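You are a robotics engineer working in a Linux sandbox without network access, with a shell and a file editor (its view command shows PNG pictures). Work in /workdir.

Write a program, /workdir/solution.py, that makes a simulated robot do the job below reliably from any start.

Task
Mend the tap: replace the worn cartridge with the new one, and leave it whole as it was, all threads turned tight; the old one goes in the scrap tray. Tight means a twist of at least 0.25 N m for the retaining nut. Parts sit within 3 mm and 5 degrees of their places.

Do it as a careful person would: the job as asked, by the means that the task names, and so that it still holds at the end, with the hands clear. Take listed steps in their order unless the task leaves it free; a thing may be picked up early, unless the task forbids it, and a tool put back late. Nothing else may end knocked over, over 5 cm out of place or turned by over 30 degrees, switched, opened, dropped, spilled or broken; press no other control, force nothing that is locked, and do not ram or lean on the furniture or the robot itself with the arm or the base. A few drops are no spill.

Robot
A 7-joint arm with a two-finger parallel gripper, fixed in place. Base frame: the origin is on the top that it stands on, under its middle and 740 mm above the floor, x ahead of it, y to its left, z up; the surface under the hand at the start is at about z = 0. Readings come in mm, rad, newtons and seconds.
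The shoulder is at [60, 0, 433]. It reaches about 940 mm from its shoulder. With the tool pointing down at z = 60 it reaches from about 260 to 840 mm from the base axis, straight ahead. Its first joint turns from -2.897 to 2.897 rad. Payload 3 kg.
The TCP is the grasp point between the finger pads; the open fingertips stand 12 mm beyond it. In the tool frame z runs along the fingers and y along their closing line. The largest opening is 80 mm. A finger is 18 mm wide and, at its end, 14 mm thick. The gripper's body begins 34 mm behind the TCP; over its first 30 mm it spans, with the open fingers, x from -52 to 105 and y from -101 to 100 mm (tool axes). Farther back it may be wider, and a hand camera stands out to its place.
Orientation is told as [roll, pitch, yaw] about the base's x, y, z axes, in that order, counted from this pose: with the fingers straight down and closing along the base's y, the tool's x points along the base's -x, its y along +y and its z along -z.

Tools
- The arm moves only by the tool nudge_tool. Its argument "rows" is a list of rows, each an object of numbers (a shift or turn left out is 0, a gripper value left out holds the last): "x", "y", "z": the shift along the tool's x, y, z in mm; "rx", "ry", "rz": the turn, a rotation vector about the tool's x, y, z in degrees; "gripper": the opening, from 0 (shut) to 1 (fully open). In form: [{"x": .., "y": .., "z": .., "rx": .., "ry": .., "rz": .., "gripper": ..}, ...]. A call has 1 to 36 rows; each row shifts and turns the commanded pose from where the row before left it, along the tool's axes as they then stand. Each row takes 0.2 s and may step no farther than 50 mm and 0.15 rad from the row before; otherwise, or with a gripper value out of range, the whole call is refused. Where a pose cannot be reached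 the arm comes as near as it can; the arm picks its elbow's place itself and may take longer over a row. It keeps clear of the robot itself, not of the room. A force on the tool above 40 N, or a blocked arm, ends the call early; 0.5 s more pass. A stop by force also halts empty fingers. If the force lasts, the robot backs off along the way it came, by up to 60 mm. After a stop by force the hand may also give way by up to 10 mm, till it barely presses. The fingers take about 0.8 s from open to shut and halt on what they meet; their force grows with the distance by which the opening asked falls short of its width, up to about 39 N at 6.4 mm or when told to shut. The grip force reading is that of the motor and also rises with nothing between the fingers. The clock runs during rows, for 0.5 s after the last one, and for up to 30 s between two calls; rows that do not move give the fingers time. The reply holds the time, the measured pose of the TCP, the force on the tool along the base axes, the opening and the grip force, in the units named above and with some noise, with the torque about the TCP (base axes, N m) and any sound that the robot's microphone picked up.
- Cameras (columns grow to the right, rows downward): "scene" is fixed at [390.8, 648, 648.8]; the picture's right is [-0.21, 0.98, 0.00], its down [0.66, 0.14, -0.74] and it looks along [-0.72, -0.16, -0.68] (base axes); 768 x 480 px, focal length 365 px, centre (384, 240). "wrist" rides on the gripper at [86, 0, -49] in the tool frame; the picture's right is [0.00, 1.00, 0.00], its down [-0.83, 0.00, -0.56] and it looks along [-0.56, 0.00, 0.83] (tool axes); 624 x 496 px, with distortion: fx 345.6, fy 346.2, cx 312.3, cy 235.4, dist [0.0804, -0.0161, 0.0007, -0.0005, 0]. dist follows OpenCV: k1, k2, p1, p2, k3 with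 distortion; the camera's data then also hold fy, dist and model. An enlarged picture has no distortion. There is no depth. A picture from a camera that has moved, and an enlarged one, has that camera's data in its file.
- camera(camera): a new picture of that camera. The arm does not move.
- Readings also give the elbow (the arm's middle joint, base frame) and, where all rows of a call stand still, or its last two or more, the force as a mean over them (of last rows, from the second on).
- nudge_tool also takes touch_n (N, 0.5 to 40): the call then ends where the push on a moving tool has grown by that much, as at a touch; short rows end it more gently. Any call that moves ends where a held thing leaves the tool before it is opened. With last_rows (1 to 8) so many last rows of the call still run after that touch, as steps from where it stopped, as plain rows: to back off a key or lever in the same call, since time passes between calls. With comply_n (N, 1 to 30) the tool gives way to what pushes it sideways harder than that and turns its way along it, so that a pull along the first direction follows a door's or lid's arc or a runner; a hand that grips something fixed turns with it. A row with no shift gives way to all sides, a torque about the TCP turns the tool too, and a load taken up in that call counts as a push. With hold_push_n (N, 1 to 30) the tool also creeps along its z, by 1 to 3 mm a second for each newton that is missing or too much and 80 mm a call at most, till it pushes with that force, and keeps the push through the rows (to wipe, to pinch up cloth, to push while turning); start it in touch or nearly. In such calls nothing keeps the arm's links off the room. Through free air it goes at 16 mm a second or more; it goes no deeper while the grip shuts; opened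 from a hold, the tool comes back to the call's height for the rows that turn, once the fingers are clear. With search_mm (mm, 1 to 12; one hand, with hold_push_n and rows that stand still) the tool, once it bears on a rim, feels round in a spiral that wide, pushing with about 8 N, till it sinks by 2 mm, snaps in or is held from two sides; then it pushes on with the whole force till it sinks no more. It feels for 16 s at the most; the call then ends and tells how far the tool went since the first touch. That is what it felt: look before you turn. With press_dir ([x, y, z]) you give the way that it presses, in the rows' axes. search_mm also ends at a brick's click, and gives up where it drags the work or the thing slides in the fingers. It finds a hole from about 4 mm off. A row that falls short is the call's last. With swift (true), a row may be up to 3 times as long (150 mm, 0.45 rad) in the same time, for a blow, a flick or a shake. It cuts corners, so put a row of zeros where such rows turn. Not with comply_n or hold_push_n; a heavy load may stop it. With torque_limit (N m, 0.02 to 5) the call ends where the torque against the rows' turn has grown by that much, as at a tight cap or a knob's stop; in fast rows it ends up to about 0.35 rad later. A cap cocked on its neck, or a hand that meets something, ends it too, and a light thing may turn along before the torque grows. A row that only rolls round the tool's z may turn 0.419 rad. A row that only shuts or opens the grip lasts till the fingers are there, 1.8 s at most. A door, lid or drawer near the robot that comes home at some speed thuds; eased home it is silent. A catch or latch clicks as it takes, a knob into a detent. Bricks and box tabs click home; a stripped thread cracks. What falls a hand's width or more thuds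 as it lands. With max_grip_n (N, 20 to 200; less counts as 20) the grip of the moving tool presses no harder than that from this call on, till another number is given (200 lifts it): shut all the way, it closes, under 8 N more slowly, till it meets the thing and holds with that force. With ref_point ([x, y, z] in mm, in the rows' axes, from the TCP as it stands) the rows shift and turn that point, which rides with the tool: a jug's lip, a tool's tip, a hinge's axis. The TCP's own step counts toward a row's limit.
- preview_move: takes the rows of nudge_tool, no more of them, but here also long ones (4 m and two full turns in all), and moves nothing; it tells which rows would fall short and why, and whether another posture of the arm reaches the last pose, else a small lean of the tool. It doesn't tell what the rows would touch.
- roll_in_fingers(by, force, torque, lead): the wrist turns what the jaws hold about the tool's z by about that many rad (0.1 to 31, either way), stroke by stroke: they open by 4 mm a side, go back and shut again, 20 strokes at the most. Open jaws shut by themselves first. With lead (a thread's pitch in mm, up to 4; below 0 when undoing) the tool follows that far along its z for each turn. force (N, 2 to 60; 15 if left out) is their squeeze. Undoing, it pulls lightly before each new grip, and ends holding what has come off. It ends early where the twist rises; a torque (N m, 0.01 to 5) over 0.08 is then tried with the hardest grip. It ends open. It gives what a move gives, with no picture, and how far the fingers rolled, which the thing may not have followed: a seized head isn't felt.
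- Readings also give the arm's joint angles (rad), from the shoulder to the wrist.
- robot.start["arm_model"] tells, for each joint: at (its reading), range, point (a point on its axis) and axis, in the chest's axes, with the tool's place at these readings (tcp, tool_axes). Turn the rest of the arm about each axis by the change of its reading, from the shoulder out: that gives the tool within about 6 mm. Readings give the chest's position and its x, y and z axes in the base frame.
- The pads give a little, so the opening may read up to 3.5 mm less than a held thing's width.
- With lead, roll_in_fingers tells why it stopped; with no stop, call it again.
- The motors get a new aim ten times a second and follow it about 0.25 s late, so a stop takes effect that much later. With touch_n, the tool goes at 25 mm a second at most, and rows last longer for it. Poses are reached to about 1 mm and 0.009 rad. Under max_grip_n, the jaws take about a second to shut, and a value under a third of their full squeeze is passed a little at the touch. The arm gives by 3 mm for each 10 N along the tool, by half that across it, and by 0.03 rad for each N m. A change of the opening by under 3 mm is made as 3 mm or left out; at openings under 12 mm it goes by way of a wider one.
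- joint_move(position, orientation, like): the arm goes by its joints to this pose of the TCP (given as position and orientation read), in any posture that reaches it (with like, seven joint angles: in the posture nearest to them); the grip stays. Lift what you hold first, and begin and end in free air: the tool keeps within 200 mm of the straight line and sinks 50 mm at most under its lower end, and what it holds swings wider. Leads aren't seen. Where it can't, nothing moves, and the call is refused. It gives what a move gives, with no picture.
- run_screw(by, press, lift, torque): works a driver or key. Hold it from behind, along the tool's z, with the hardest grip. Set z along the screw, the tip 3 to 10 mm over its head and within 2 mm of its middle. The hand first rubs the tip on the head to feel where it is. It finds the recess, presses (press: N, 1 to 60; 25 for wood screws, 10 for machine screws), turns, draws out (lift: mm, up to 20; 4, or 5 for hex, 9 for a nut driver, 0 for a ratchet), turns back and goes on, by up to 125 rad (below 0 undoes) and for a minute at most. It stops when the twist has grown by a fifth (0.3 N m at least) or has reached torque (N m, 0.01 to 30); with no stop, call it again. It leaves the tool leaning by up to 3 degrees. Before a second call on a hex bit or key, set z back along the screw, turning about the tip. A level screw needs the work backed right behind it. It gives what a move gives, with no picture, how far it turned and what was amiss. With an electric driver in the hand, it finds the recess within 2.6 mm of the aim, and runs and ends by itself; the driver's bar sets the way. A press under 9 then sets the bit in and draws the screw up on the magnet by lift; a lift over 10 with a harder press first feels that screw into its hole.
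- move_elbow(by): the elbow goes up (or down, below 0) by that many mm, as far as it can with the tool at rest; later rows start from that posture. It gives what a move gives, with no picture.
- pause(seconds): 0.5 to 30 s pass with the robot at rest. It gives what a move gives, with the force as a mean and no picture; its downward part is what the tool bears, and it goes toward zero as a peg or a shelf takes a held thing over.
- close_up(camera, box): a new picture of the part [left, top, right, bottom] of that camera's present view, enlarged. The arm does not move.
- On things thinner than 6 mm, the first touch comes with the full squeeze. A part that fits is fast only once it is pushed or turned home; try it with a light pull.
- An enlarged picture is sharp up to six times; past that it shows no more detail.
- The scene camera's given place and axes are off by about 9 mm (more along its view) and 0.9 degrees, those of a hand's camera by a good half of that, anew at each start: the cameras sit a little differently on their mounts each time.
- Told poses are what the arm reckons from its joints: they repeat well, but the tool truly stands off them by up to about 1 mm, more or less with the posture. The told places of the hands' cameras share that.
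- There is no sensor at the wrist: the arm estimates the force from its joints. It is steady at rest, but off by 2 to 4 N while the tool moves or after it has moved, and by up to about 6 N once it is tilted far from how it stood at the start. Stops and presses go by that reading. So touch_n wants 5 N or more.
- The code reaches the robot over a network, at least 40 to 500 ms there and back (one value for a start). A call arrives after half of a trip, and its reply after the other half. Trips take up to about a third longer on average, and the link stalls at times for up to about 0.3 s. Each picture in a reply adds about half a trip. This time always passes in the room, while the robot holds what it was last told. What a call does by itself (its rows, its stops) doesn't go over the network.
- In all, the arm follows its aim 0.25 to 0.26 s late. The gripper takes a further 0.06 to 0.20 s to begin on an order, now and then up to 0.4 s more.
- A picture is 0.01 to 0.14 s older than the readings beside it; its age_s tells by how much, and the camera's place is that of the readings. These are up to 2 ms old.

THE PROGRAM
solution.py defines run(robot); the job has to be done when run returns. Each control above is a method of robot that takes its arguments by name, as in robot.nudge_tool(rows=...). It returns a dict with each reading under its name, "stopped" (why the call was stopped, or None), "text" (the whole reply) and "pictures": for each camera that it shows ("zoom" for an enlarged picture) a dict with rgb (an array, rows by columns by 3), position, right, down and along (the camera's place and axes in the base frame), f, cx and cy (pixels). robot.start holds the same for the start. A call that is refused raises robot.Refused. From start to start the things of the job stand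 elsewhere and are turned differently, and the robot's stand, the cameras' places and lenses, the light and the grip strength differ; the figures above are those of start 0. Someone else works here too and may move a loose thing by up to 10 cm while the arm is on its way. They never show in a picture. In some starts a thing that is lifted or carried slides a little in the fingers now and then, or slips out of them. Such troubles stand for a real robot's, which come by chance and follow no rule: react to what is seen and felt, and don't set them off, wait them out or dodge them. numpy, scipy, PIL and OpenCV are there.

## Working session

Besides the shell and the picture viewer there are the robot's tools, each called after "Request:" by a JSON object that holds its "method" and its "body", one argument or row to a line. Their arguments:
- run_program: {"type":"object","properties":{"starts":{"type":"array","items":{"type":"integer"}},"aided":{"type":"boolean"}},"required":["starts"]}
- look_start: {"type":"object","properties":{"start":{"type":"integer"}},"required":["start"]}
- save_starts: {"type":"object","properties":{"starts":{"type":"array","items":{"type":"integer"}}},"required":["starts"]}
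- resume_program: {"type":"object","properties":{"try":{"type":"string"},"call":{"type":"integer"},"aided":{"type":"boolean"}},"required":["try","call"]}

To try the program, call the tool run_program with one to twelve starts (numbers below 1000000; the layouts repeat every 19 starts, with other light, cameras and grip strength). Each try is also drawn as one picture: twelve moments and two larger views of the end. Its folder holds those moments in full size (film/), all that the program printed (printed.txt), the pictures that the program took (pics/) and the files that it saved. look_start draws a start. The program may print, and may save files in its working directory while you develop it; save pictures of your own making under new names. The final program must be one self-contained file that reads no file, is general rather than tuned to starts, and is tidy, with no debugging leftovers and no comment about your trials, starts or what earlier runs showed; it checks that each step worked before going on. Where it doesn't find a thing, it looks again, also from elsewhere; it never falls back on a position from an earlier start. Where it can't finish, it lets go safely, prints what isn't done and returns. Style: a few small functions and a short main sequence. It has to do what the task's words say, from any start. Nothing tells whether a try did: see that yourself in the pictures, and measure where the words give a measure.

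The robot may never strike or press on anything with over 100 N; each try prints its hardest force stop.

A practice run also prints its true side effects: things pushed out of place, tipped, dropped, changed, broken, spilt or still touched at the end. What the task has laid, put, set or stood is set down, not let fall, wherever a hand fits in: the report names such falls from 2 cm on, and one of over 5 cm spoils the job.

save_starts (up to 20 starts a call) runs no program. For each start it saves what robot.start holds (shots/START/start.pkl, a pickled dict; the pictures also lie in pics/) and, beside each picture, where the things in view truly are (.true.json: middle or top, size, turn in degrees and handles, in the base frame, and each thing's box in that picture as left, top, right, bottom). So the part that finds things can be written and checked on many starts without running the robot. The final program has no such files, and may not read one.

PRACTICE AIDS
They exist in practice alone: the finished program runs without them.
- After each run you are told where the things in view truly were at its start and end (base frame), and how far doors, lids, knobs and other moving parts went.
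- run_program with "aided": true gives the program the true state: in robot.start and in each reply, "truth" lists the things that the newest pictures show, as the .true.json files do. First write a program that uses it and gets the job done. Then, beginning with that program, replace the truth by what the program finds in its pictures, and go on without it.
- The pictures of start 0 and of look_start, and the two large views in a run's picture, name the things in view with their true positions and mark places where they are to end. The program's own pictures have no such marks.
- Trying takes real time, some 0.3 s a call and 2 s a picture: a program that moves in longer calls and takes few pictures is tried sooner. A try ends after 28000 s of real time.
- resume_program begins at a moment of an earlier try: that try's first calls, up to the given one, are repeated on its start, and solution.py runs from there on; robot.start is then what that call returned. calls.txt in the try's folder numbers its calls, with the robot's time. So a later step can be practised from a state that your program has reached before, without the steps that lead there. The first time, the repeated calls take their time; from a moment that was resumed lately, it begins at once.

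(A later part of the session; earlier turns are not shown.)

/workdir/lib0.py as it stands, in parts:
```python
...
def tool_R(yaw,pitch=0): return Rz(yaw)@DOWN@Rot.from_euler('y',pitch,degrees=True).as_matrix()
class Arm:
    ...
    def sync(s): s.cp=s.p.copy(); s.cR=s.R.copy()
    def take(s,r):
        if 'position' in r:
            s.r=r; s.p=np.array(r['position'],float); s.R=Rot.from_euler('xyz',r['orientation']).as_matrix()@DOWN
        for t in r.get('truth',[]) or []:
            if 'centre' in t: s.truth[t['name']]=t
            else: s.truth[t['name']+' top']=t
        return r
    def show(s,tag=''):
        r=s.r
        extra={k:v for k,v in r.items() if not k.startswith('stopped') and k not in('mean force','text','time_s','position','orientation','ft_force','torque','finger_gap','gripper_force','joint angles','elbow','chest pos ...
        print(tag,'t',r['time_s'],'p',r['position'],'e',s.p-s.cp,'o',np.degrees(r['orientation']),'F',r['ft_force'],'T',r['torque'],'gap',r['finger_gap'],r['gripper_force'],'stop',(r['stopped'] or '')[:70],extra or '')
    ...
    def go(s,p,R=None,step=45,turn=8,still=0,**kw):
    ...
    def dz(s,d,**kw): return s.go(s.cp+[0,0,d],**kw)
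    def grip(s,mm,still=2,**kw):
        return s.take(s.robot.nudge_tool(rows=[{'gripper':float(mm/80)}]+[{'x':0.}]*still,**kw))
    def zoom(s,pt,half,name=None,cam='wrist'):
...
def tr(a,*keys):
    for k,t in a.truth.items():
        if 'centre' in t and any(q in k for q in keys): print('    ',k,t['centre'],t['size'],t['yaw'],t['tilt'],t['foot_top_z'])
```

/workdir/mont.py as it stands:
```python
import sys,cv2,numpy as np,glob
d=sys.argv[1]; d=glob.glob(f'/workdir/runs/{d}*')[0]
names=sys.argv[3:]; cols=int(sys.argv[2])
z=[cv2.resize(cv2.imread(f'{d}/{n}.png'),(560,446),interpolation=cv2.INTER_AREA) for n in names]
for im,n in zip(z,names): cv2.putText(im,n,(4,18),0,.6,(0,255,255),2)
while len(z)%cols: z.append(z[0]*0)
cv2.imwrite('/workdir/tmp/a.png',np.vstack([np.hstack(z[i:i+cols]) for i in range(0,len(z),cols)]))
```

```bash
cd /workdir; head -4 runs/005_start0/printed.txt | cut -c1-170; python3 mont.py 005 3 v0 v1 v2 n0 n1 n2; tail -8 runs/005_start0/calls.txt
```

```text
at t 61.3 p [113.9, 359.7, 150.2] e [-0.1 -0.3  0.2] o [0.   0.11 0.  ] F [0.7, 1.5, 0.1] T [-0.01, -0.03, -0.11] gap 50.0 0.1 stop  
shut t 62.8 p [114.2, 359.6, 150.1] e [ 0.2 -0.4  0.1] o [0.   0.11 0.  ] F [0.6, 1.5, 0.2] T [0.0, -0.05, -0.11] gap 32.0 39.1 stop  
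pull t 63.7 p [113.9, 359.7, 152.1] e [-0.1 -0.3  0.1] o [0.   0.11 0.  ] F [0.6, 0.9, -0.3] T [0.01, 0.04, -0.21] gap 32.0 38.7 stop  
pull t 64.6 p [114.4, 359.6, 154.0] e [ 0.4 -0.4  0. ] o [0.   0.11 0.  ] F [0.1, 0.4, 0.4] T [0.08, -0.07, -0.24] gap 32.0 38.7 stop  
68 84.2 s nudge_tool
69 85.9 s nudge_tool
70 97.3 s roll_in_fingers
71 97.5 s close_up
72 120.8 s roll_in_fingers
73 121.0 s close_up
74 144.3 s roll_in_fingers
75 144.5 s close_up
```

View /workdir/tmp/a.png

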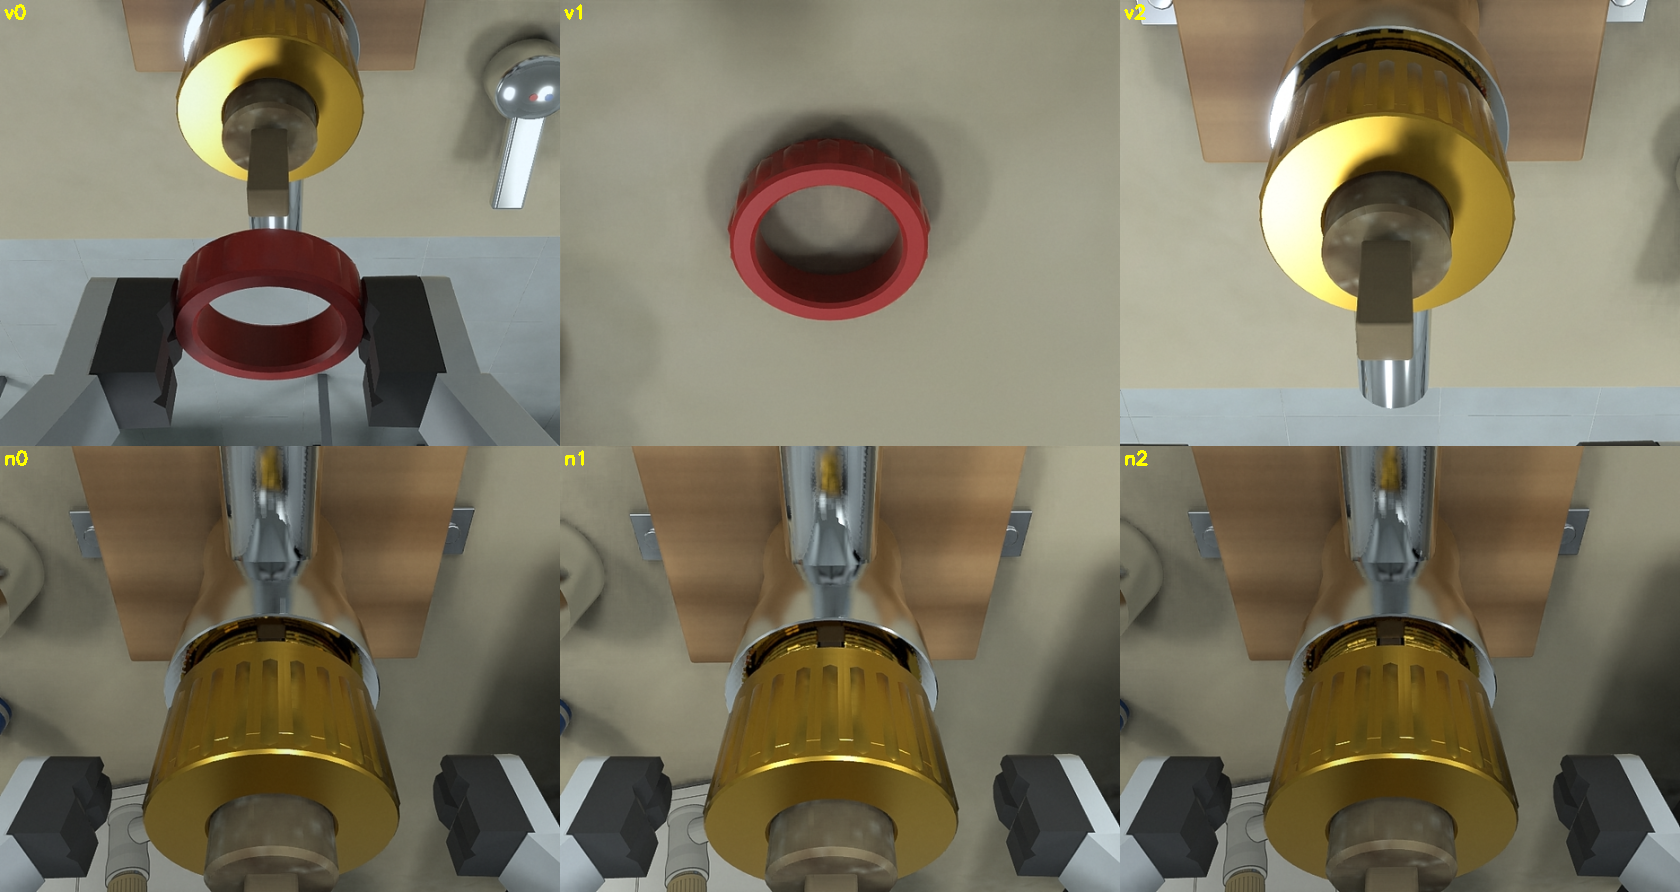

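```bash
cd /workdir; cat > exp.py <<'E'
def run(robot):
    a=Arm(robot)
    x,y=114,360
    t=time.time()
    r=a.take(robot.roll_in_fingers(by=-25,force=40,lead=-1.5)); a.show('roll'); print(r['text'].split('\n')[-3:]); a.zoom(a.p,50,f'n0'); tr(a,'nut'); print(time.time()-t)
    a.sync()
    if a.r['finger_gap']>55: return
    for i in range(4):
        a.dz(3); a.show('pull')
    a.dz(45,step=10); a.show('up'); a.zoom(a.p,40,'v0'); tr(a,'nut')
    a.go([x,y,250],tool_R(90)); a.go([x,y,250],tool_R(0)); a.go([30,460,250]); a.go([30,460,35]); a.show()
    a.go([30,460,5],touch_n=5); a.show('touch')
    a.grip(70); a.show('open'); a.dz(60); a.zoom([30,460,15],40,'v1'); tr(a,'nut')
    a.dz(150); a.go([x,y,200]); a.zoom([x,y,130],45,'v2')
    a.go([x,y,200],tool_R(90)); a.zoom([x,y,130],45,'v3');a.go([x,y,200],tool_R(180)); a.zoom([x,y,130],45,'v4')
E
cat lib0.py exp.py > solution.py
```

```text
(no output)
```

Request:
{"method": "resume_program", "body": {
  "try": "005_start0",
  "call": 74,
  "aided": true
}}

```text
start 0: the program ran to its end; ended at 214 s after 2 calls; force stops 0; side effects: none; picture: runs/006_start0/film.png
truly, at the start (base frame, mm): new cartridge middle [-4.0, 545.0, 37.0], turned 126.0 degrees; cover dome middle [114.0, 360.0, 126.0], turned 90.0 degrees; mixer lever middle [144.0, 360.0, 167.0], turned 90.0 degrees; scrap tray top [80.0, 736.0, 4.0], turned -31.0 degrees; tap leaflet middle [-213.0, 575.0, 133.0], turned 105.0 degrees
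truly, at the end (base frame, mm): new cartridge middle [-4.0, 545.0, 37.0], turned 126.0 degrees; limiter ring middle [150.0, 581.0, 5.0], turned 90.0 degrees; retaining nut middle [114.0, 360.0, 128.0], turned 51.0 degrees; cover dome middle [100.0, 501.0, 22.0], turned 90.0 degrees; mixer lever middle [219.0, 501.0, 15.0], turned 90.0 degrees; worn cartridge middle [115.0, 360.0, 129.0], turned 90.0 degrees; scrap tray top [80.0, 736.0, 4.0], turned -31.0 degrees; tap leaflet middle [-213.0, 575.0, 133.0], turned 105.0 degrees; scrap tray middle [80.0, 736.0, 14.0], turned -31.0 degrees
roll t 213.6 p [113.8, 359.1, 140.9] e [-0.2 -0.2  4.3] o [ -0.23  -0.92 -38.39] F [-0.4, -0.2, -0.5] T [0.13, 0.06, -0.17] gap 74.1 0.0 stop  {'fingers rolled': -15.01, 'strokes': 6}
['chest axes: [[1.0, 0.0, 0.0], [0.0, 1.0, 0.0], [0.0, 0.0, 1.0]]', 'fingers rolled: -15.01', 'strokes: 6']
     retaining nut [114.0, 360.0, 128.0] [50.0, 50.0, 28.0] 51.0 0 [114.0, 142.0]
95.77758932113647
```

```bash
cd /workdir; sed -i 's/^    r=a.take(robot.roll_in_fingers(by=-25,force=40,lead=-1.5)).*/    for i in range(3):\n        r=a.take(robot.roll_in_fingers(by=-25,force=40,lead=-1.5)); a.show("roll"); print(r["text"].split("\\n")[-3:]); a.zoom(a.p,50,"n0"); tr(a,"nut"); print(time.time()-t)\n        if a.r["finger_gap"]<55: break/' exp.py; cat lib0.py exp.py > solution.py; tail -3 runs/006_start0/calls.txt
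```

```text
74 144.3 s roll_in_fingers
75 213.6 s roll_in_fingers
76 213.8 s close_up
```

Request:
{"method": "resume_program", "body": {
  "try": "006_start0",
  "call": 75,
  "aided": true
}}

```text
start 0: the program crashed; ended at 250 s after 16 calls; force stops 1, the hardest at 40 N; side effects: none; picture: runs/007_start0/film.png
truly, at the start (base frame, mm): new cartridge middle [-4.0, 545.0, 37.0], turned 126.0 degrees; cover dome middle [114.0, 360.0, 126.0], turned 90.0 degrees; mixer lever middle [144.0, 360.0, 167.0], turned 90.0 degrees; scrap tray top [80.0, 736.0, 4.0], turned -31.0 degrees; tap leaflet middle [-213.0, 575.0, 133.0], turned 105.0 degrees
truly, at the end (base frame, mm): new cartridge middle [-4.0, 545.0, 37.0], turned 126.0 degrees; limiter ring middle [150.0, 581.0, 5.0], turned 90.0 degrees; retaining nut middle [233.0, 381.0, 14.0], turned 162.0 degrees; cover dome middle [100.0, 501.0, 22.0], turned 90.0 degrees; mixer lever middle [219.0, 501.0, 15.0], turned 90.0 degrees; worn cartridge middle [115.0, 360.0, 129.0], turned 90.0 degrees; scrap tray top [80.0, 736.0, 4.0], turned -31.0 degrees; scrap tray middle [80.0, 736.0, 14.0], turned -31.0 degrees
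ad and is still held']
     retaining nut [114.0, 360.0, 134.0] [50.0, 50.0, 28.0] -130.0 2 [119.0, 149.0]
32.145395278930664
pull t 232.7 p [113.5, 359.8, 150.9] e [-0.2  0.2  0.6] o [ -0.23  -0.92 -38.33] F [-1.2, 1.6, -1.0] T [-0.19, -0.28, -0.22] gap 49.1 38.8 stop  
pull t 233.6 p [113.6, 359.8, 153.7] e [-0.1  0.2  0.4] o [ -0.23  -0.92 -38.33] F [-1.9, 1.1, 0.1] T [-0.1, -0.36, -0.31] gap 49.1 38.9 stop  
pull t 234.5 p [113.8, 359.8, 156.6] e [0.1 0.2 0.3] o [ -0.23  -0.92 -38.33] F [-1.5, 0.1, -0.3] T [0.03, -0.35, -0.26] gap 49.1 38.3 stop  
pull t 235.5 p [113.7, 359.8, 159.2] e [ 0.   0.2 -0.1] o [ -0.17  -0.86 -38.39] F [-1.3, 0.2, -1.6] T [0.01, -0.29, -0.21] gap 49.1 38.9 stop  
up t 237.3 p [113.2, 359.6, 204.7] e [-0.5  0.   0.4] o [ -0.29  -0.92 -38.33] F [-1.2, 0.3, -2.5] T [-0.15, -0.1, -0.28] gap 49.1 39.1 stop  
     retaining nut [114.0, 360.0, 192.0] [50.0, 50.0, 28.0] -130.0 2 [177.0, 207.0]
 t 245.8 p [236.1, 411.1, 47.2] e [0. 0. 0.] o [   0.92   -0.8  -106.4 ] F [-0.2, 0.3, 0.9] T [0.02, -0.01, -0.16] gap 49.1 38.9 stop stopped in row 5: the force on the tool passed its limit at 40 N (the  {'stops so far': '1, the hardest at 40 N'}
touch t 247.0 p [235.7, 411.1, 47.0] e [0. 0. 0.] o [   0.8    -0.69 -106.4 ] F [-2.2, 0.8, 1.9] T [-0.02, -0.15, -0.17] gap 49.0 38.6 stop stopped in row 1: the force on the tool changed by as much as was aske {'stops so far': '1, the hardest at 40 N'}
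open t 248.7 p [235.7, 411.1, 46.9] e [ 0.   0.  -0.1] o [   0.8    -0.92 -106.4 ] F [-2.2, 0.0, 3.7] T [-0.05, -0.13, -0.15] gap 70.0 0.0 stop  {'stops so far': '1, the hardest at 40 N'}
Traceback (most recent call last):
  File "solution.py", line 75, in run
    a.grip(70); a.show('open'); a.dz(60); a.zoom([30,460,15],40,'v1'); tr(a,'nut')
                                          ~~~~~~^^^^^^^^^^^^^^^^^^^^^
  File "solution.py", line 53, in zoom
    r=s.take(s.robot.close_up(camera=cam,box=[int(b) for b in box])); P=r['pictures']['zoom']
             ~~~~~~~~~~~~~~~~^^^^^^^^^^^^^^^^^^^^^^^^^^^^^^^^^^^^^^
Refused: -20 is not a number from 0 to 624
```

```bash
cd /workdir; cut -c1-330 runs/007_start0/printed.txt | head -3; cat runs/007_start0/calls.txt | tail -17
```

```text
roll t 231.4 p [113.7, 359.6, 147.3] e [-0.2  0.4  6.5] o [ -0.23  -0.92 -38.33] F [-2.6, 1.5, -0.8] T [-0.2, -0.41, -0.2] gap 49.1 38.9 stop it has come off its thread and is still held {'fingers rolled': -3.142, 'strokes': 2}
['fingers rolled: -3.142', 'strokes: 2', 'stopped: it has come off its thread and is still held']
     retaining nut [114.0, 360.0, 134.0] [50.0, 50.0, 28.0] -130.0 2 [119.0, 149.0]
74 144.3 s roll_in_fingers
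75 213.6 s roll_in_fingers
76 231.4 s roll_in_fingers
77 231.7 s close_up
78 232.7 s nudge_tool
79 233.6 s nudge_tool
80 234.5 s nudge_tool
81 235.5 s nudge_tool
82 237.3 s nudge_tool
83 237.5 s close_up
84 239.3 s nudge_tool
85 242.6 s nudge_tool
86 244.1 s nudge_tool
87 245.8 s nudge_tool
88 247.0 s nudge_tool
89 248.7 s nudge_tool
90 249.8 s nudge_tool
```

```bash
cd /workdir
cat > topview.py <<'E'
import pickle,json,cv2,numpy as np
ims=[]
for i in range(19):
    s=pickle.load(open(f'shots/{i}/start.pkl','rb'))
    t={x['name']:x for x in json.load(open(f'shots/{i}/pics/000_scene.true.json'))['things']}
    c=np.array(t['cover dome']['centre'][:2]); a=np.radians(t['cover dome']['yaw']-90)
    u=np.array([np.cos(a),np.sin(a)]); v=np.array([-u[1],u[0]])
    U,V=np.meshgrid(np.arange(-500,300,3.2),np.arange(-650,650,3.2),indexing='ij')
    X=np.dstack([c[0]+U*u[0]+V*v[0],c[1]+U*u[1]+V*v[1],0*U])
    P=s['pictures']['scene']; d=X-P['position']; z=d@P['along']
    im=cv2.remap(P['rgb'][...,::-1],(P['cx']+P['f']*(d@P['right'])/z).astype('f4'),(P['cy']+P['f']*(d@P['down'])/z).astype('f4'),cv2.INTER_LINEAR)
    im[z<0]=0
    px=lambda p:(int(((p-c)@v+650)/3.2),int(((p-c)@u+500)/3.2))
    for r in (5,300,800): cv2.circle(im,px(np.zeros(2)),int(r/3.2),(0,255,255),1)
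    cv2.line(im,px(np.zeros(2)),px(np.array([100.,0])),(0,0,255),2)
    cv2.circle(im,px(c),3,(0,255,0),-1)
    cv2.putText(im,str(i),(5,25),0,1,(0,0,255),2); ims.append(im)
ims.append(ims[0]*0)
cv2.imwrite('tmp/a.png',np.vstack([np.hstack(ims[i:i+4]) for i in range(0,20,4)]))
E
python3 topview.py
```

```text
(no output)
```

View /workdir/tmp/a.png

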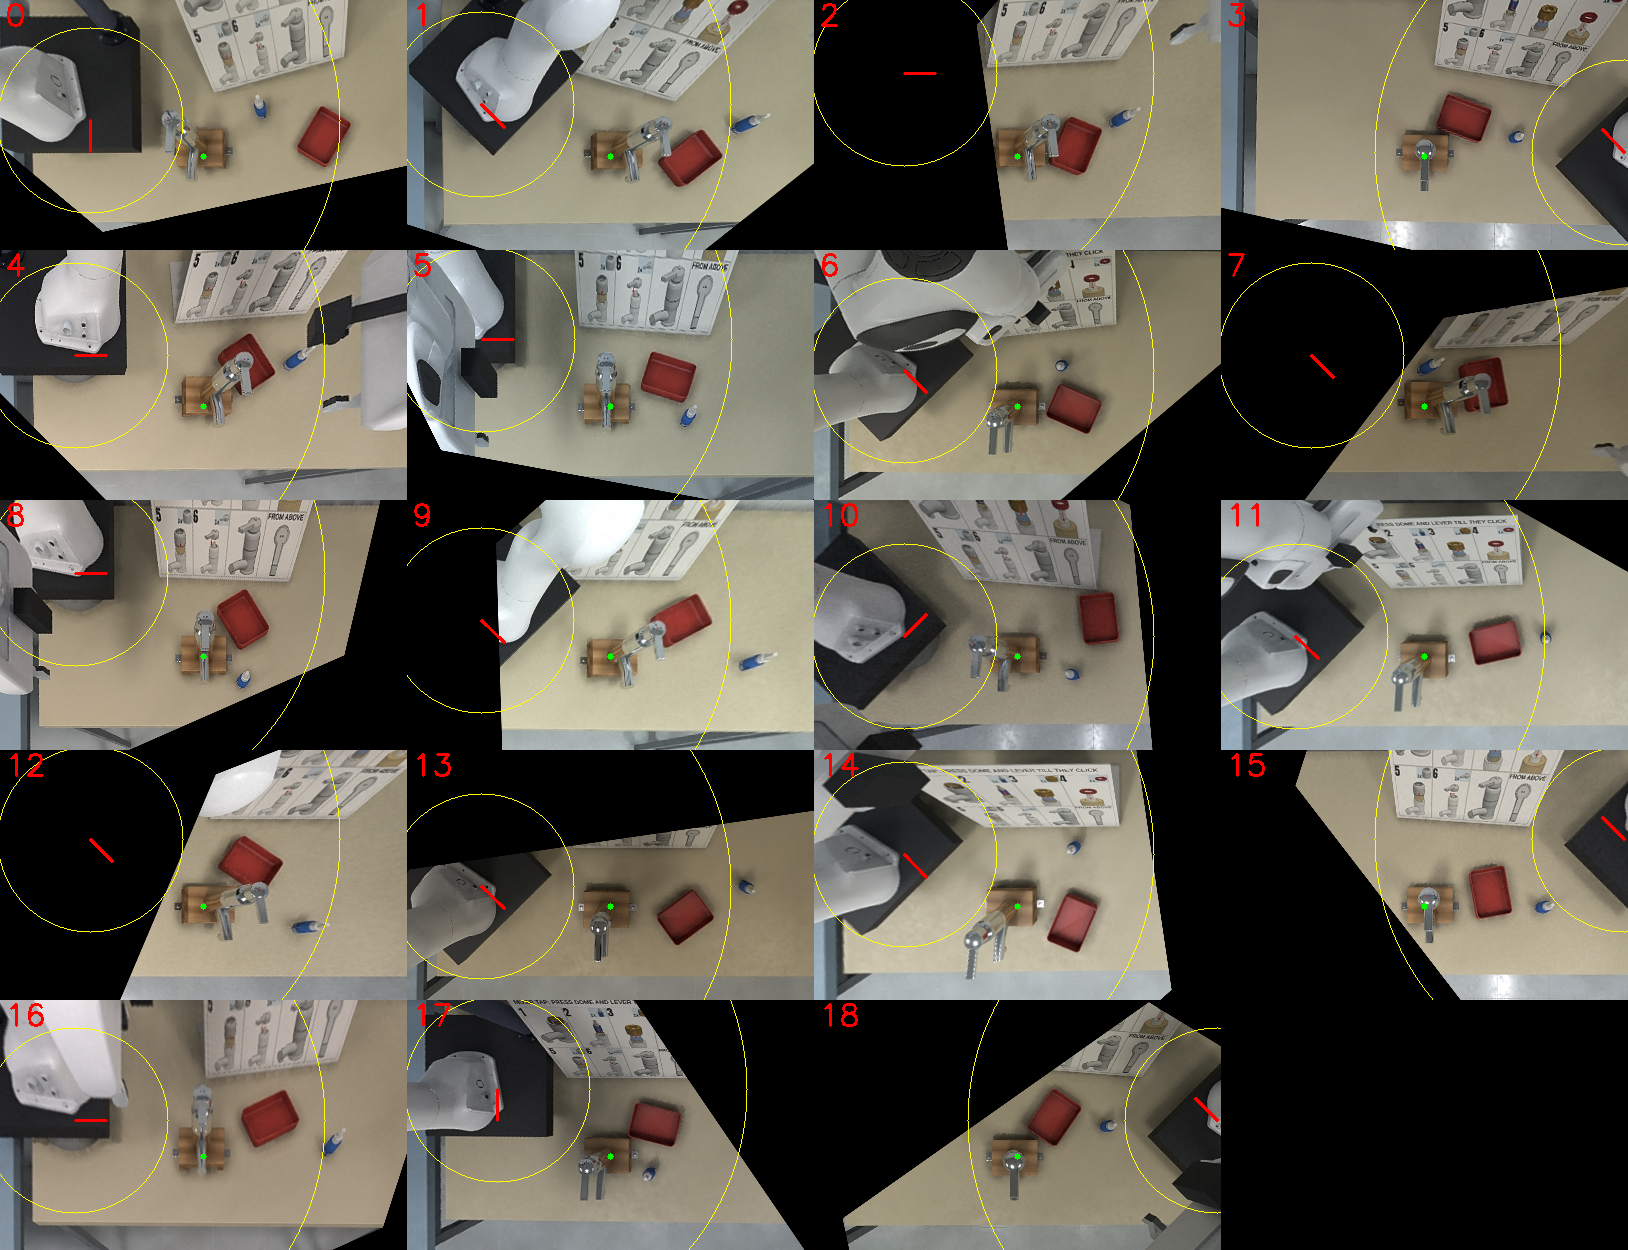

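```bash
cd /workdir; cat > lib1.py <<'E'
import cv2, numpy as np, pickle, time
from scipy.spatial.transform import Rotation as Rot
np.set_printoptions(precision=2,suppress=True,linewidth=160)
DOWN=np.diag([-1.,1,-1])
def Rz(deg): return Rot.from_euler('z',deg,degrees=True).as_matrix()
def wrap(a): return (a+180)%360-180
def axes(q): return Rot.from_rotvec([q[4],q[5],0],degrees=True).as_matrix()@Rz(q[3])@DOWN
class Arm:
    def __init__(s,robot,yaw=None):
        s.robot=robot; s.truth={}; s.heard=[]
        p=robot.start['position']
        s.aim=np.array([0,0,0,np.degrees(np.arctan2(p[1],p[0]-60))+45 if yaw is None else yaw,0,0.])
        s.take(robot.start); s.aim=s.q.copy()
    def take(s,r):
        if 'position' in r:
            s.r=r; s.p=np.array(r['position'],float); s.R=Rot.from_euler('xyz',r['orientation']).as_matrix()@DOWN
            c=np.cross([0,0,-1],s.R[:,2]); n=np.linalg.norm(c); t=c*(np.degrees(np.arctan2(n,-s.R[2,2]))/n if n>1e-9 else 0)
            F=Rot.from_rotvec(-t,degrees=True).as_matrix()@s.R@DOWN
            s.q=np.r_[s.p,s.aim[3]+wrap(np.degrees(np.arctan2(F[1,0],F[0,0]))-s.aim[3]),t[:2]]
        for t in r.get('truth',[]) or []:
            if 'centre' in t: s.truth[t['name']]=t
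            else: s.truth[t['name']+' top']=t
        return r
    def show(s,tag=''):
        r=s.r
        extra={k:v for k,v in r.items() if not k.startswith('stop') and k not in('mean force','text','time_s','position','orientation','ft_force','torque','finger_gap','gripper_force','joint angles','elbow','chest position','chest axes','pictures','truth','stopped','arm_model',"joints allow a turn about the tool's z of")}
        print(tag,'t',r['time_s'],'q',s.q.round(1),'e',(s.q-s.aim)[:4].round(1),'F',r['ft_force'],'T',r['torque'],'gap',r['finger_gap'],(r['stopped'] or '')[:90],extra or '')
    def go(s,p=None,yaw=None,tilt=(0,0),step=45,turn=8,still=0,**kw):
        q0=s.aim; q1=np.r_[q0[:3] if p is None else p,q0[3] if yaw is None else yaw,tilt]; d=q1-q0
        roll=np.abs(np.delete(d,3)).max()<1e-9
        n=max(1,int(np.ceil(max(np.linalg.norm(d[:3])/step,np.linalg.norm(d[3:])/(turn if roll else min(turn,8))))))
        qs=[q0+d*i/n for i in range(n+1)]
        rows=[]
        for a,b in zip(qs,qs[1:]):
            A=axes(a); v=np.r_[A.T@(b-a)[:3],Rot.from_matrix(A.T@axes(b)).as_rotvec(degrees=True)]
            rows.append({k:float(x) for k,x in zip(['x','y','z','rx','ry','rz'],v) if abs(x)>1e-9} or {'x':0.})
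        rows+=[{'x':0.}]*still
        for i in range(0,len(rows),36):
            s.aim=(qs[min(i,n)]+qs[min(i+36,n)])/2
            r=s.take(s.robot.nudge_tool(rows=rows[i:i+36],**kw))
            if r['stopped']: break
        s.aim=q1
        if r['stopped']:
            s.aim=q0+d*((s.q-q0)@d)/(d@d) if "row's line" in r['stopped'] else s.q.copy()
        elif not kw and np.abs(s.q-s.aim).max()>6: s.show('OFF'); print(r['text']); raise SystemExit
        return r
    def dz(s,d,**kw): return s.go(s.aim[:3]+[0,0,d],tilt=s.aim[4:],**kw)
    def grip(s,mm,still=1,**kw):
        return s.take(s.robot.nudge_tool(rows=[{'gripper':float(mm/80)}]+[{'x':0.}]*still,**kw))
    def zoom(s,pt,half,name=None):
        c=s.R.T@(np.asarray(pt,float)-s.p)-[86,0,-49]
        v=np.array([c[1],c@[-.826,0,-.564],c@[-.564,0,.826]]); f=345.6; W,H=624,496; cx,cy=312,240
        u=cx+f*v[0]/v[2]; w=cy+f*v[1]/v[2]; h=f*half/v[2]
        box=[max(0,u-h*W/H),max(0,w-h),min(W,u+h*W/H),min(H,w+h)]
        r=s.take(s.robot.close_up(camera='wrist',box=[int(b) for b in box])); P=r['pictures']['zoom']
        if name:
            cv2.imwrite(name+'.png',P['rgb'][...,::-1]); pickle.dump(dict(P,tcp=s.p,R=s.R,truth=r.get('truth')),open(name+'.pkl','wb'))
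        return P
def tr(a,*keys):
    for k,t in a.truth.items():
        if 'centre' in t and any(q in k for q in keys): print('    ',k,t['centre'],t['size'],t['yaw'],t['tilt'],t['foot_top_z'])
E
cat > exp.py <<'E'
def run(robot):
    a=Arm(robot)
    x,y=114,360; az=81
    a.go([x,y,135],az-50); a.show('at')
    for i in range(12):
        a.grip(0); a.show('shut')
        a.go(yaw=az-50+200,turn=20); a.show('turned')
        z=a.p[2]; a.dz(4); a.show('pull')
        if a.p[2]-z>2.8: break
        a.dz(-4+.83); a.grip(62); a.go(yaw=az-50,turn=23)
    a.dz(50,step=10); a.show('up'); a.zoom(a.p,40,'v0'); tr(a,'nut')
    a.go([x,y,230],45); a.go([230,330,230],0); a.go([30,470,230],0); a.go([30,470,35],60); a.show()
    a.go([30,470,5],touch_n=5); a.show('touch')
    a.grip(70); a.show('open'); a.dz(60); a.zoom([30,470,15],40,'v1'); tr(a,'nut')
    a.dz(150); a.go([x,y,200],0); a.zoom([x,y,130],45,'v2')
    a.go([x,y,200],90); a.zoom([x,y,130],45,'v3');a.go([x,y,200],180); a.zoom([x,y,130],45,'v4')
E
sed -i 's/a.go(\[230,330,230\],0); //' exp.py
cat lib1.py exp.py > solution.py
```

```text
(no output)
```

Request:
{"method": "resume_program", "body": {
  "try": "005_start0",
  "call": 69,
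  "aided": true
}}

```text
start 0: the program ran to its end; ended at 200 s after 62 calls; force stops 0; side effects: none; picture: runs/008_start0/film.png
truly, at the start (base frame, mm): new cartridge middle [-4.0, 545.0, 37.0], turned 126.0 degrees; cover dome middle [114.0, 360.0, 126.0], turned 90.0 degrees; mixer lever middle [144.0, 360.0, 167.0], turned 90.0 degrees; scrap tray top [80.0, 736.0, 4.0], turned -31.0 degrees; tap leaflet middle [-213.0, 575.0, 133.0], turned 105.0 degrees
truly, at the end (base frame, mm): new cartridge middle [-4.0, 545.0, 37.0], turned 126.0 degrees; limiter ring middle [150.0, 581.0, 5.0], turned 90.0 degrees; retaining nut middle [28.0, 472.0, 14.0], turned 79.0 degrees; cover dome middle [100.0, 501.0, 22.0], turned 90.0 degrees; mixer lever middle [219.0, 501.0, 15.0], turned 90.0 degrees; worn cartridge middle [115.0, 360.0, 129.0], turned 90.0 degrees; scrap tray top [80.0, 736.0, 4.0], turned -31.0 degrees; tap leaflet middle [-213.0, 575.0, 133.0], turned 105.0 degrees; scrap tray middle [80.0, 736.0, 14.0], turned -31.0 degrees
-0.07, -0.22] gap 48.8  
pull t 126.9 q [114.  359.4 138.  231.1  -0.1  -0.1] e [ 0.  -0.6 -3.5  0.1] F [0.7, -0.9, -11.8] T [-0.16, -0.08, -0.21] gap 48.8  
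shut t 134.7 q [114.5 359.5 137.7  31.1   0.2  -0.2] e [ 0.5 -0.5 -0.6  0.1] F [3.5, -2.7, 0.9] T [0.14, -0.22, -0.07] gap 49.0  
turned t 137.4 q [113.5 358.8 138.6 231.7  -0.1  -0.1] e [-0.5 -1.2  0.3  0.7] F [-2.9, -5.0, 2.2] T [0.15, -0.25, -0.38] gap 49.0  
pull t 138.3 q [113.5 358.8 138.6 231.5  -0.2  -0. ] e [-0.5 -1.2 -3.7  0.5] F [-3.2, -3.1, -9.9] T [0.17, -0.28, -0.35] gap 49.0  
shut t 145.3 q [114.3 359.7 138.8  31.1   0.1  -0.1] e [ 0.3 -0.3 -0.4  0.1] F [-0.2, -2.1, 2.5] T [0.09, -0.22, -0.17] gap 49.1  
turned t 148.0 q [113.8 359.1 139.7 231.4  -0.1  -0.1] e [-0.2 -0.9  0.5  0.4] F [1.1, -3.1, 5.1] T [0.15, 0.09, -0.36] gap 49.1  
pull t 149.2 q [113.8 359.1 139.7 231.5  -0.2  -0. ] e [-0.2 -0.9 -3.5  0.5] F [1.7, -1.9, -9.3] T [0.18, 0.09, -0.3] gap 49.1  
shut t 157.1 q [113.9 359.5 139.7  31.3   0.2  -0. ] e [-0.1 -0.5 -0.3  0.3] F [-0.9, -3.4, 0.7] T [0.22, -0.37, -0.18] gap 49.1  
turned t 159.8 q [113.8 358.9 140.3 231.7   0.   -0.2] e [-0.2 -1.1  0.3  0.7] F [-0.2, -2.4, 5.1] T [0.04, -0.08, -0.13] gap 49.1  
pull t 160.7 q [113.8 358.9 140.3 231.5  -0.   -0. ] e [-0.2 -1.1 -3.7  0.5] F [-1.2, -0.9, -10.9] T [0.0, -0.15, -0.1] gap 49.1  
shut t 168.2 q [114.  359.2 140.3  31.1   0.1  -0.1] e [ 0.  -0.8 -0.5  0.1] F [2.3, -2.2, 2.7] T [0.06, -0.01, -0.21] gap 49.0  
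turned t 170.9 q [113.7 359.5 140.5 231.6   0.    0. ] e [-0.3 -0.5 -0.3  0.6] F [0.9, -3.3, -0.6] T [0.05, -0.31, -0.18] gap 49.0  
pull t 171.9 q [113.6 360.3 144.5 231.2   0.3   0.2] e [-0.4  0.3 -0.3  0.2] F [1.3, 0.4, -2.2] T [-0.03, -0.12, -0.29] gap 49.0  
up t 173.6 q [113.9 359.5 194.3 231.    0.2   0.1] e [-0.1 -0.5 -0.5  0. ] F [-1.3, 1.0, 0.1] T [0.11, -0.11, -0.37] gap 49.0  
     retaining nut [113.0, 361.0, 182.0] [50.0, 50.0, 28.0] -110.0 0 [168.0, 196.0]
 t 184.3 q [ 29.5 469.6  35.6  60.    0.1   0.1] e [-0.5 -0.4  0.6 -0. ] F [-1.7, -0.5, 0.2] T [0.02, -0.41, -0.19] gap 49.0  
touch t 185.8 q [ 29.4 470.5  26.   60.5   0.1   0.1] e [-0.6  0.5  0.   0.5] F [-2.9, -0.1, 2.1] T [0.12, -0.34, -0.2] gap 49.0 stopped in row 1: the force on the tool changed by as much as was asked; the commanded pos 
open t 187.1 q [ 29.4 470.5  25.9  60.5   0.1   0.1] e [-0.6  0.5 -0.1  0.5] F [-2.4, 0.1, 1.7] T [0.11, -0.33, -0.19] gap 70.0  
     retaining nut [28.0, 472.0, 14.0] [50.0, 50.0, 28.0] 79.0 0 [0.0, 28.0]
```

```bash
cd /workdir; head -13 runs/008_start0/printed.txt | cut -c1-170; python3 mont.py 008 3 v1 v2 v4; tail -3 runs/008_start0/calls.txt
```

```text
at t 87.5 q [113.7 360.6 135.5  31.5   0.2  -0.2] e [-0.3  0.6  0.5  0.5] F [0.6, -1.3, -0.4] T [0.25, 0.11, -0.06] gap 64.0  
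shut t 89.3 q [114.4 359.7 135.1  31.3  -0.   -0.2] e [ 0.4 -0.3  0.1  0.3] F [0.4, -3.8, -0.4] T [0.42, 0.14, -0.03] gap 48.5  
turned t 92.1 q [113.7 358.7 135.8 231.3   0.2  -0.1] e [-0.3 -1.3  0.8  0.3] F [1.5, -2.1, 6.5] T [0.13, 0.09, -0.06] gap 48.4  
pull t 93.1 q [113.7 358.7 135.9 231.4   0.   -0.2] e [-0.3 -1.3 -3.1  0.4] F [2.3, -0.1, -9.9] T [-0.03, -0.08, -0.07] gap 48.4  
shut t 100.6 q [113.8 359.2 135.7  31.    0.1  -0.1] e [-0.2 -0.8 -0.1 -0. ] F [1.0, -1.8, -0.2] T [0.05, 0.35, -0.09] gap 48.4  
turned t 103.3 q [114.  359.2 136.4 231.4   0.3  -0.2] e [ 0.  -0.8  0.6  0.4] F [2.2, -2.4, 4.3] T [0.02, 0.09, -0.17] gap 48.4  
pull t 104.2 q [114.1 359.2 136.4 231.2   0.1  -0.1] e [ 0.1 -0.8 -3.4  0.2] F [1.1, -1.4, -9.4] T [-0.11, -0.18, -0.2] gap 48.4  
shut t 112.0 q [114.4 359.4 136.2  31.    0.2  -0. ] e [ 0.4 -0.6 -0.5 -0. ] F [1.2, -4.1, 3.9] T [0.02, -0.38, -0.24] gap 48.7  
turned t 115.0 q [113.6 358.9 137.  231.3  -0.   -0.1] e [-0.4 -1.1  0.3  0.3] F [-0.5, -3.7, 0.8] T [0.17, -0.14, -0.17] gap 48.6  
pull t 115.9 q [113.6 358.9 137.1 231.2  -0.1  -0.1] e [-0.4 -1.1 -3.6  0.2] F [-0.3, -2.6, -9.8] T [0.09, -0.12, -0.17] gap 48.6  
shut t 123.2 q [113.7 359.1 137.2  31.4  -0.1   0.1] e [-0.3 -0.9 -0.3  0.4] F [0.5, -3.2, 0.6] T [0.06, 0.13, -0.18] gap 48.8  
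turned t 126.0 q [114.  359.4 138.  231.2   0.   -0.2] e [ 0.  -0.6  0.5  0.2] F [0.0, -2.5, 2.7] T [-0.17, -0.07, -0.22] gap 48.8  
pull t 126.9 q [114.  359.4 138.  231.1  -0.1  -0.1] e [ 0.  -0.6 -3.5  0.1] F [0.7, -0.9, -11.8] T [-0.16, -0.08, -0.21] gap 48.8  
129 196.1 s close_up
130 199.4 s nudge_tool
131 199.6 s close_up
```

View /workdir/tmp/a.png

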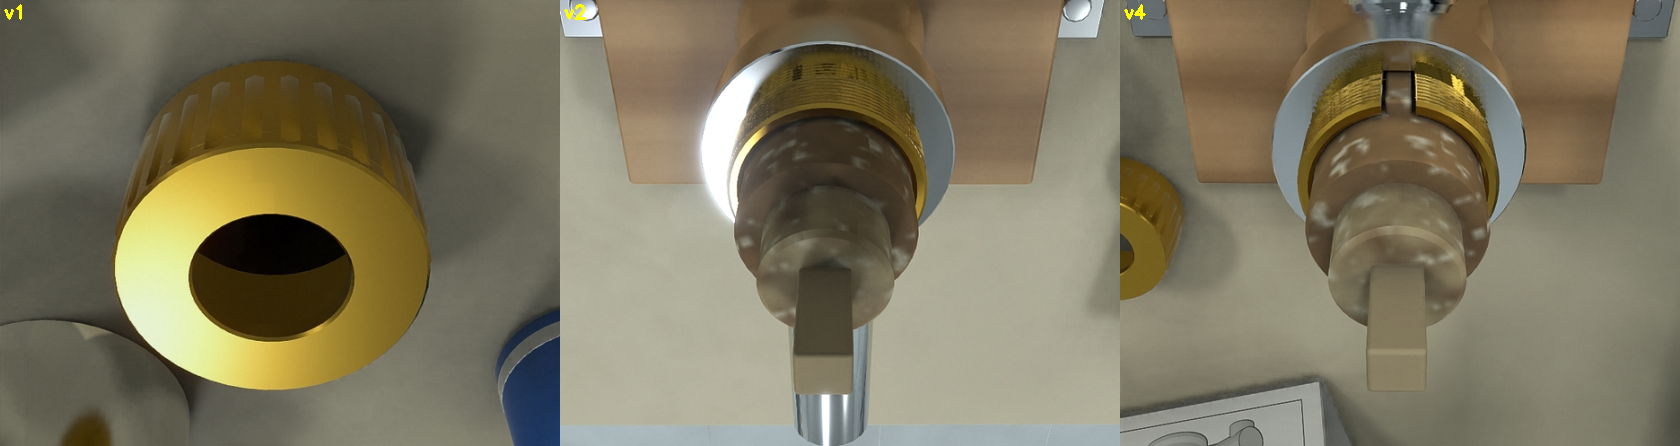

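```bash
cd /workdir; cat > exp.py <<'E'
def run(robot):
    a=Arm(robot)
    x,y=114,359.5
    a.grip(55); a.go([x,y,135.5],180,step=15); a.show('at'); a.grip(0); a.show('shut')
    for i in range(4): a.dz(3); a.show('pull')
    a.dz(45,step=10); a.show('up'); a.zoom(a.p+[0,0,-20],45,'v0'); tr(a,'worn')
    a.go([x,y,230]); a.go([80,736,230],90); a.go([80,736,58]); a.go([80,736,30],touch_n=5); a.show('touch'); a.grip(60); a.dz(70); a.zoom([80,736,30],90,'v1'); tr(a,'worn')
    a.dz(110); a.go([x,y,230],180); a.go([x,y,170]); a.zoom([x,y,110],35,'v2')
    a.go([x,y,230]); a.go([-5,544,230],100); a.go([-5,544,140]); a.zoom([-5,544,37],45,'v3'); tr(a,'new')
    a.go([-5,544,140],216); a.zoom([-5,544,37],45,'v4')
    a.go([-5,544,140],36); a.zoom([-5,544,37],45,'v5')
    a.go([-5.2,544.1,140],126);a.go([-5.2,544.1,43.5],step=20); a.show('at'); a.grip(0); a.show('shut'); a.dz(180); a.zoom(a.p+[0,0,-20],45,'v6'); tr(a,'new')
    a.go([x,y,225],90); a.go([x,y,172]); a.zoom(a.p+[0,0,-35],50,'v7'); tr(a,'new')
E
cat lib1.py exp.py > solution.py
```

```text
(no output)
```

Request:
{"method": "resume_program", "body": {
  "try": "008_start0",
  "call": 130,
  "aided": true
}}

```text
start 0: the program ran to its end; ended at 252 s after 36 calls; force stops 0; side effects: tap cartridge is still touched; picture: runs/009_start0/film.png
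truly, at the start (base frame, mm): new cartridge middle [-4.0, 545.0, 37.0], turned 126.0 degrees; cover dome middle [114.0, 360.0, 126.0], turned 90.0 degrees; mixer lever middle [144.0, 360.0, 167.0], turned 90.0 degrees; scrap tray top [80.0, 736.0, 4.0], turned -31.0 degrees; tap leaflet middle [-213.0, 575.0, 133.0], turned 105.0 degrees
truly, at the end (base frame, mm): new cartridge middle [115.0, 359.0, 165.0], turned 89.0 degrees; limiter ring middle [150.0, 581.0, 5.0], turned 90.0 degrees; retaining nut middle [28.0, 472.0, 14.0], turned 79.0 degrees; cover dome middle [100.0, 501.0, 22.0], turned 90.0 degrees; mixer lever middle [219.0, 501.0, 15.0], turned 90.0 degrees; worn cartridge middle [80.0, 735.0, 41.0], turned 0.0 degrees; scrap tray top [80.0, 736.0, 4.0], turned -31.0 degrees; tap leaflet middle [-213.0, 575.0, 133.0], turned 105.0 degrees; scrap tray middle [80.0, 736.0, 14.0], turned -31.0 degrees
at t 202.8 q [113.4 359.1 134.6 179.8   0.    0.4] e [-0.6 -0.4 -0.9 -0.2] F [-1.2, 0.1, 0.8] T [0.1, -0.08, -0.15] gap 55.0  
shut t 204.4 q [113.5 359.  134.8 179.8   0.    0.4] e [-0.5 -0.5 -0.7 -0.2] F [-1.2, 0.3, 0.9] T [0.09, -0.08, -0.15] gap 33.8  
pull t 205.3 q [113.3 359.7 138.2 179.8   0.    0.4] e [-0.7  0.2 -0.3 -0.2] F [-1.6, -0.1, -0.1] T [0.09, -0.2, -0.22] gap 33.8  
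pull t 206.3 q [113.2 359.7 140.7 179.9   0.    0.4] e [-0.8  0.2 -0.8 -0.1] F [-1.5, -0.6, -0.3] T [0.11, -0.1, -0.18] gap 33.8  
pull t 207.2 q [113.8 359.5 143.6 179.8   0.1   0.4] e [-0.2  0.  -0.9 -0.2] F [-1.4, 0.7, -0.6] T [-0.11, -0.03, -0.17] gap 33.8  
pull t 208.1 q [113.3 359.7 147.1 179.9   0.    0.4] e [-0.7  0.2 -0.4 -0.1] F [-1.5, 0.6, -0.1] T [-0.03, -0.07, -0.15] gap 33.8  
up t 209.8 q [113.5 359.  192.3 179.8   0.    0.4] e [-0.5 -0.5 -0.2 -0.2] F [-2.7, 1.5, -1.3] T [-0.11, -0.07, -0.13] gap 33.8  
     worn cartridge [115.0, 360.0, 187.0] [35.0, 38.0, 74.0] 90.0 0 [150.0, 224.0]
touch t 218.1 q [ 80.5 736.5  47.   89.9   0.    0.2] e [ 0.5  0.5  0.  -0.1] F [-1.9, 1.5, 1.1] T [-0.09, -0.11, -0.3] gap 33.8 stopped in row 1: the force on the tool changed by as much as was asked; the commanded pos 
     worn cartridge [80.0, 735.0, 41.0] [35.0, 38.0, 74.0] 0.0 0 [4.0, 78.0]
     new cartridge [-4.0, 545.0, 37.0] [35.0, 38.0, 74.0] 126.0 0 [0.0, 74.0]
at t 244.7 q [ -5.5 543.2  43.6 126.1   0.1   0.1] e [-0.3 -0.9  0.1  0.1] F [-1.0, 0.6, -1.1] T [0.02, -0.13, -0.16] gap 59.8  
shut t 246.8 q [ -5.5 543.1  43.5 126.1   0.1   0.1] e [-0.3 -1.   0.   0.1] F [-1.0, 0.5, -0.9] T [0.03, -0.13, -0.16] gap 33.8  
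     new cartridge [-4.0, 544.0, 69.0] [35.0, 38.0, 74.0] 126.0 0 [32.0, 107.0]
     new cartridge [115.0, 359.0, 165.0] [35.0, 38.0, 74.0] 89.0 0 [128.0, 202.0]
```

```bash
cd /workdir; python3 mont.py 009 4 v0 v1 v2 v3 v4 v5 v6 v7; python3 -c "
import cv2
a=cv2.imread('tmp/a.png'); cv2.imwrite('tmp/a.png',cv2.resize(a,None,fx=.8,fy=.8,interpolation=cv2.INTER_AREA))"; tail -3 runs/009_start0/calls.txt
```

```text
164 250.2 s nudge_tool
165 251.4 s nudge_tool
166 251.6 s close_up
```

View /workdir/tmp/a.png

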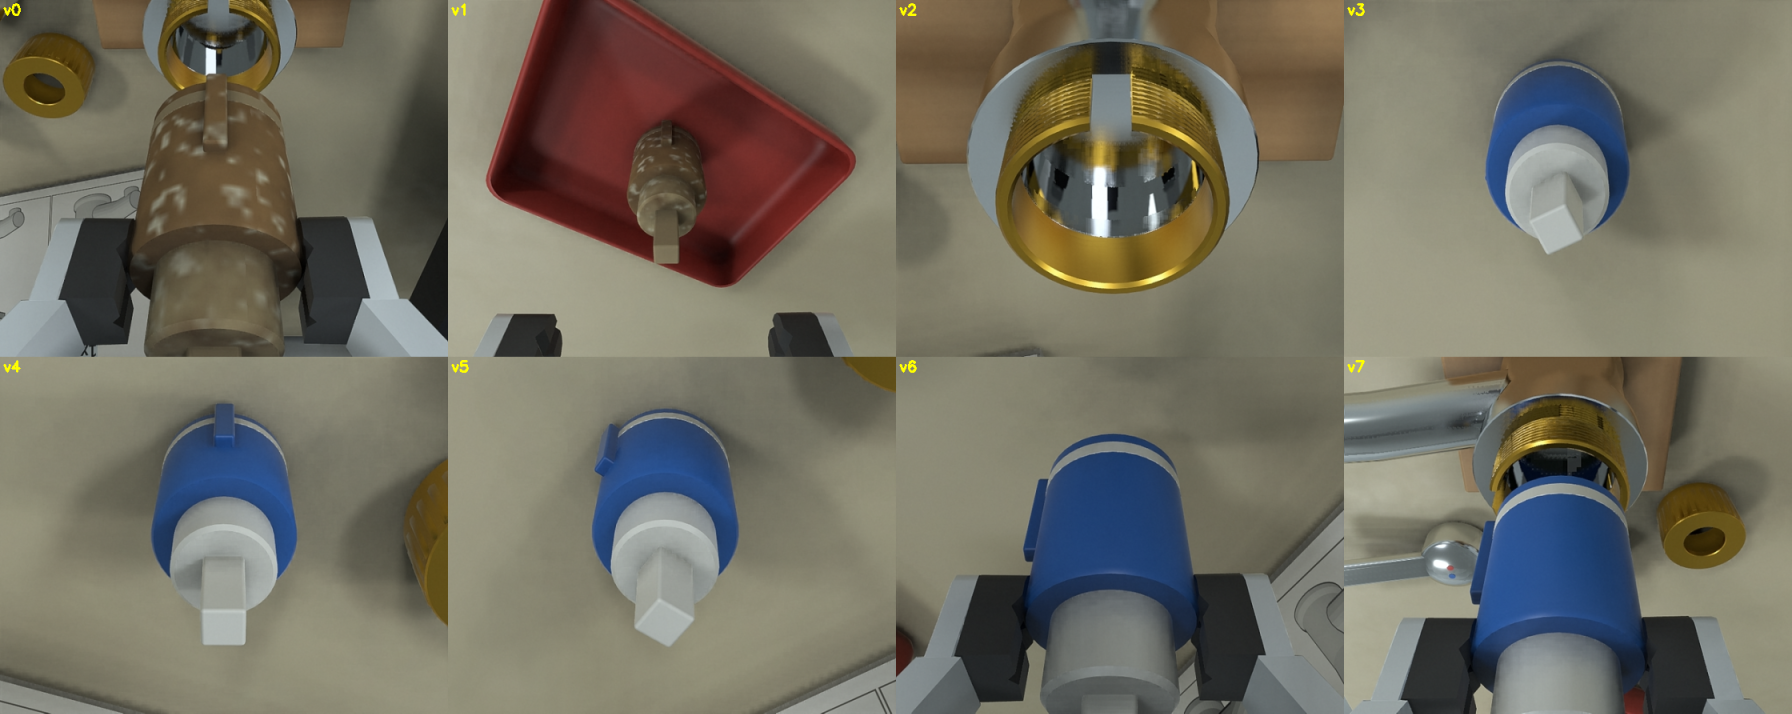

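```bash
cd /workdir; sed -n '/^15[2-9]/p' runs/009_start0/calls.txt; python3 -c "
import pickle,numpy as np
for n in ['v3','v4','v5','v6']:
    P=pickle.load(open(f'runs/009_start0/{n}.pkl','rb')); print(n,P['tcp'],np.degrees(np.arctan2(-P['R'][1,0],-P['R'][0,0])),P['age_s'])
"
sed -i "s/^        if r\['stopped'\]:\$/        if r['stopped'] and not kw: s.show('STOP'); print(r['stopped'])\n        if r['stopped']:/" lib1.py
cat > exp.py <<'E'
def run(robot):
    a=Arm(robot)
    x,y=114,359.5
    for dx,dy,dyaw in [(0,0,0),(1.2,0,0),(-1.2,0,0),(0,1.2,0),(0,-1.2,0),(2.2,0,0),(0,-2.2,0),(0,0,2.5),(0,0,-2.5),(0,0,5),(0,0,-5),(0,0,9)]:
        a.go([x+dx,y+dy,175],90.3+dyaw); a.go([x+dx,y+dy,166],step=5); a.show(f'--- {dx,dy,dyaw}')
        a.go([x+dx,y+dy,150],touch_n=10,step=2); a.show('in'); tr(a,'new')
        a.go([x+dx,y+dy,175],step=10)
E
cat lib1.py exp.py > solution.py
```

```text
152 232.8 s nudge_tool
153 233.8 s nudge_tool
154 234.1 s close_up
155 237.9 s nudge_tool
156 238.1 s close_up
157 240.8 s nudge_tool
158 241.0 s close_up
159 242.8 s nudge_tool
v3 [ -5.8 545.1 222.8] 99.80924791178941 0.046
v4 [ -4.  543.7 140. ] -143.8124065778366 0.04
v5 [ -4.5 544.5 140.6] 161.28761932932673 0.023
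v6 [ -4.9 543.7  76.4] 126.10801070829422 0.053
```

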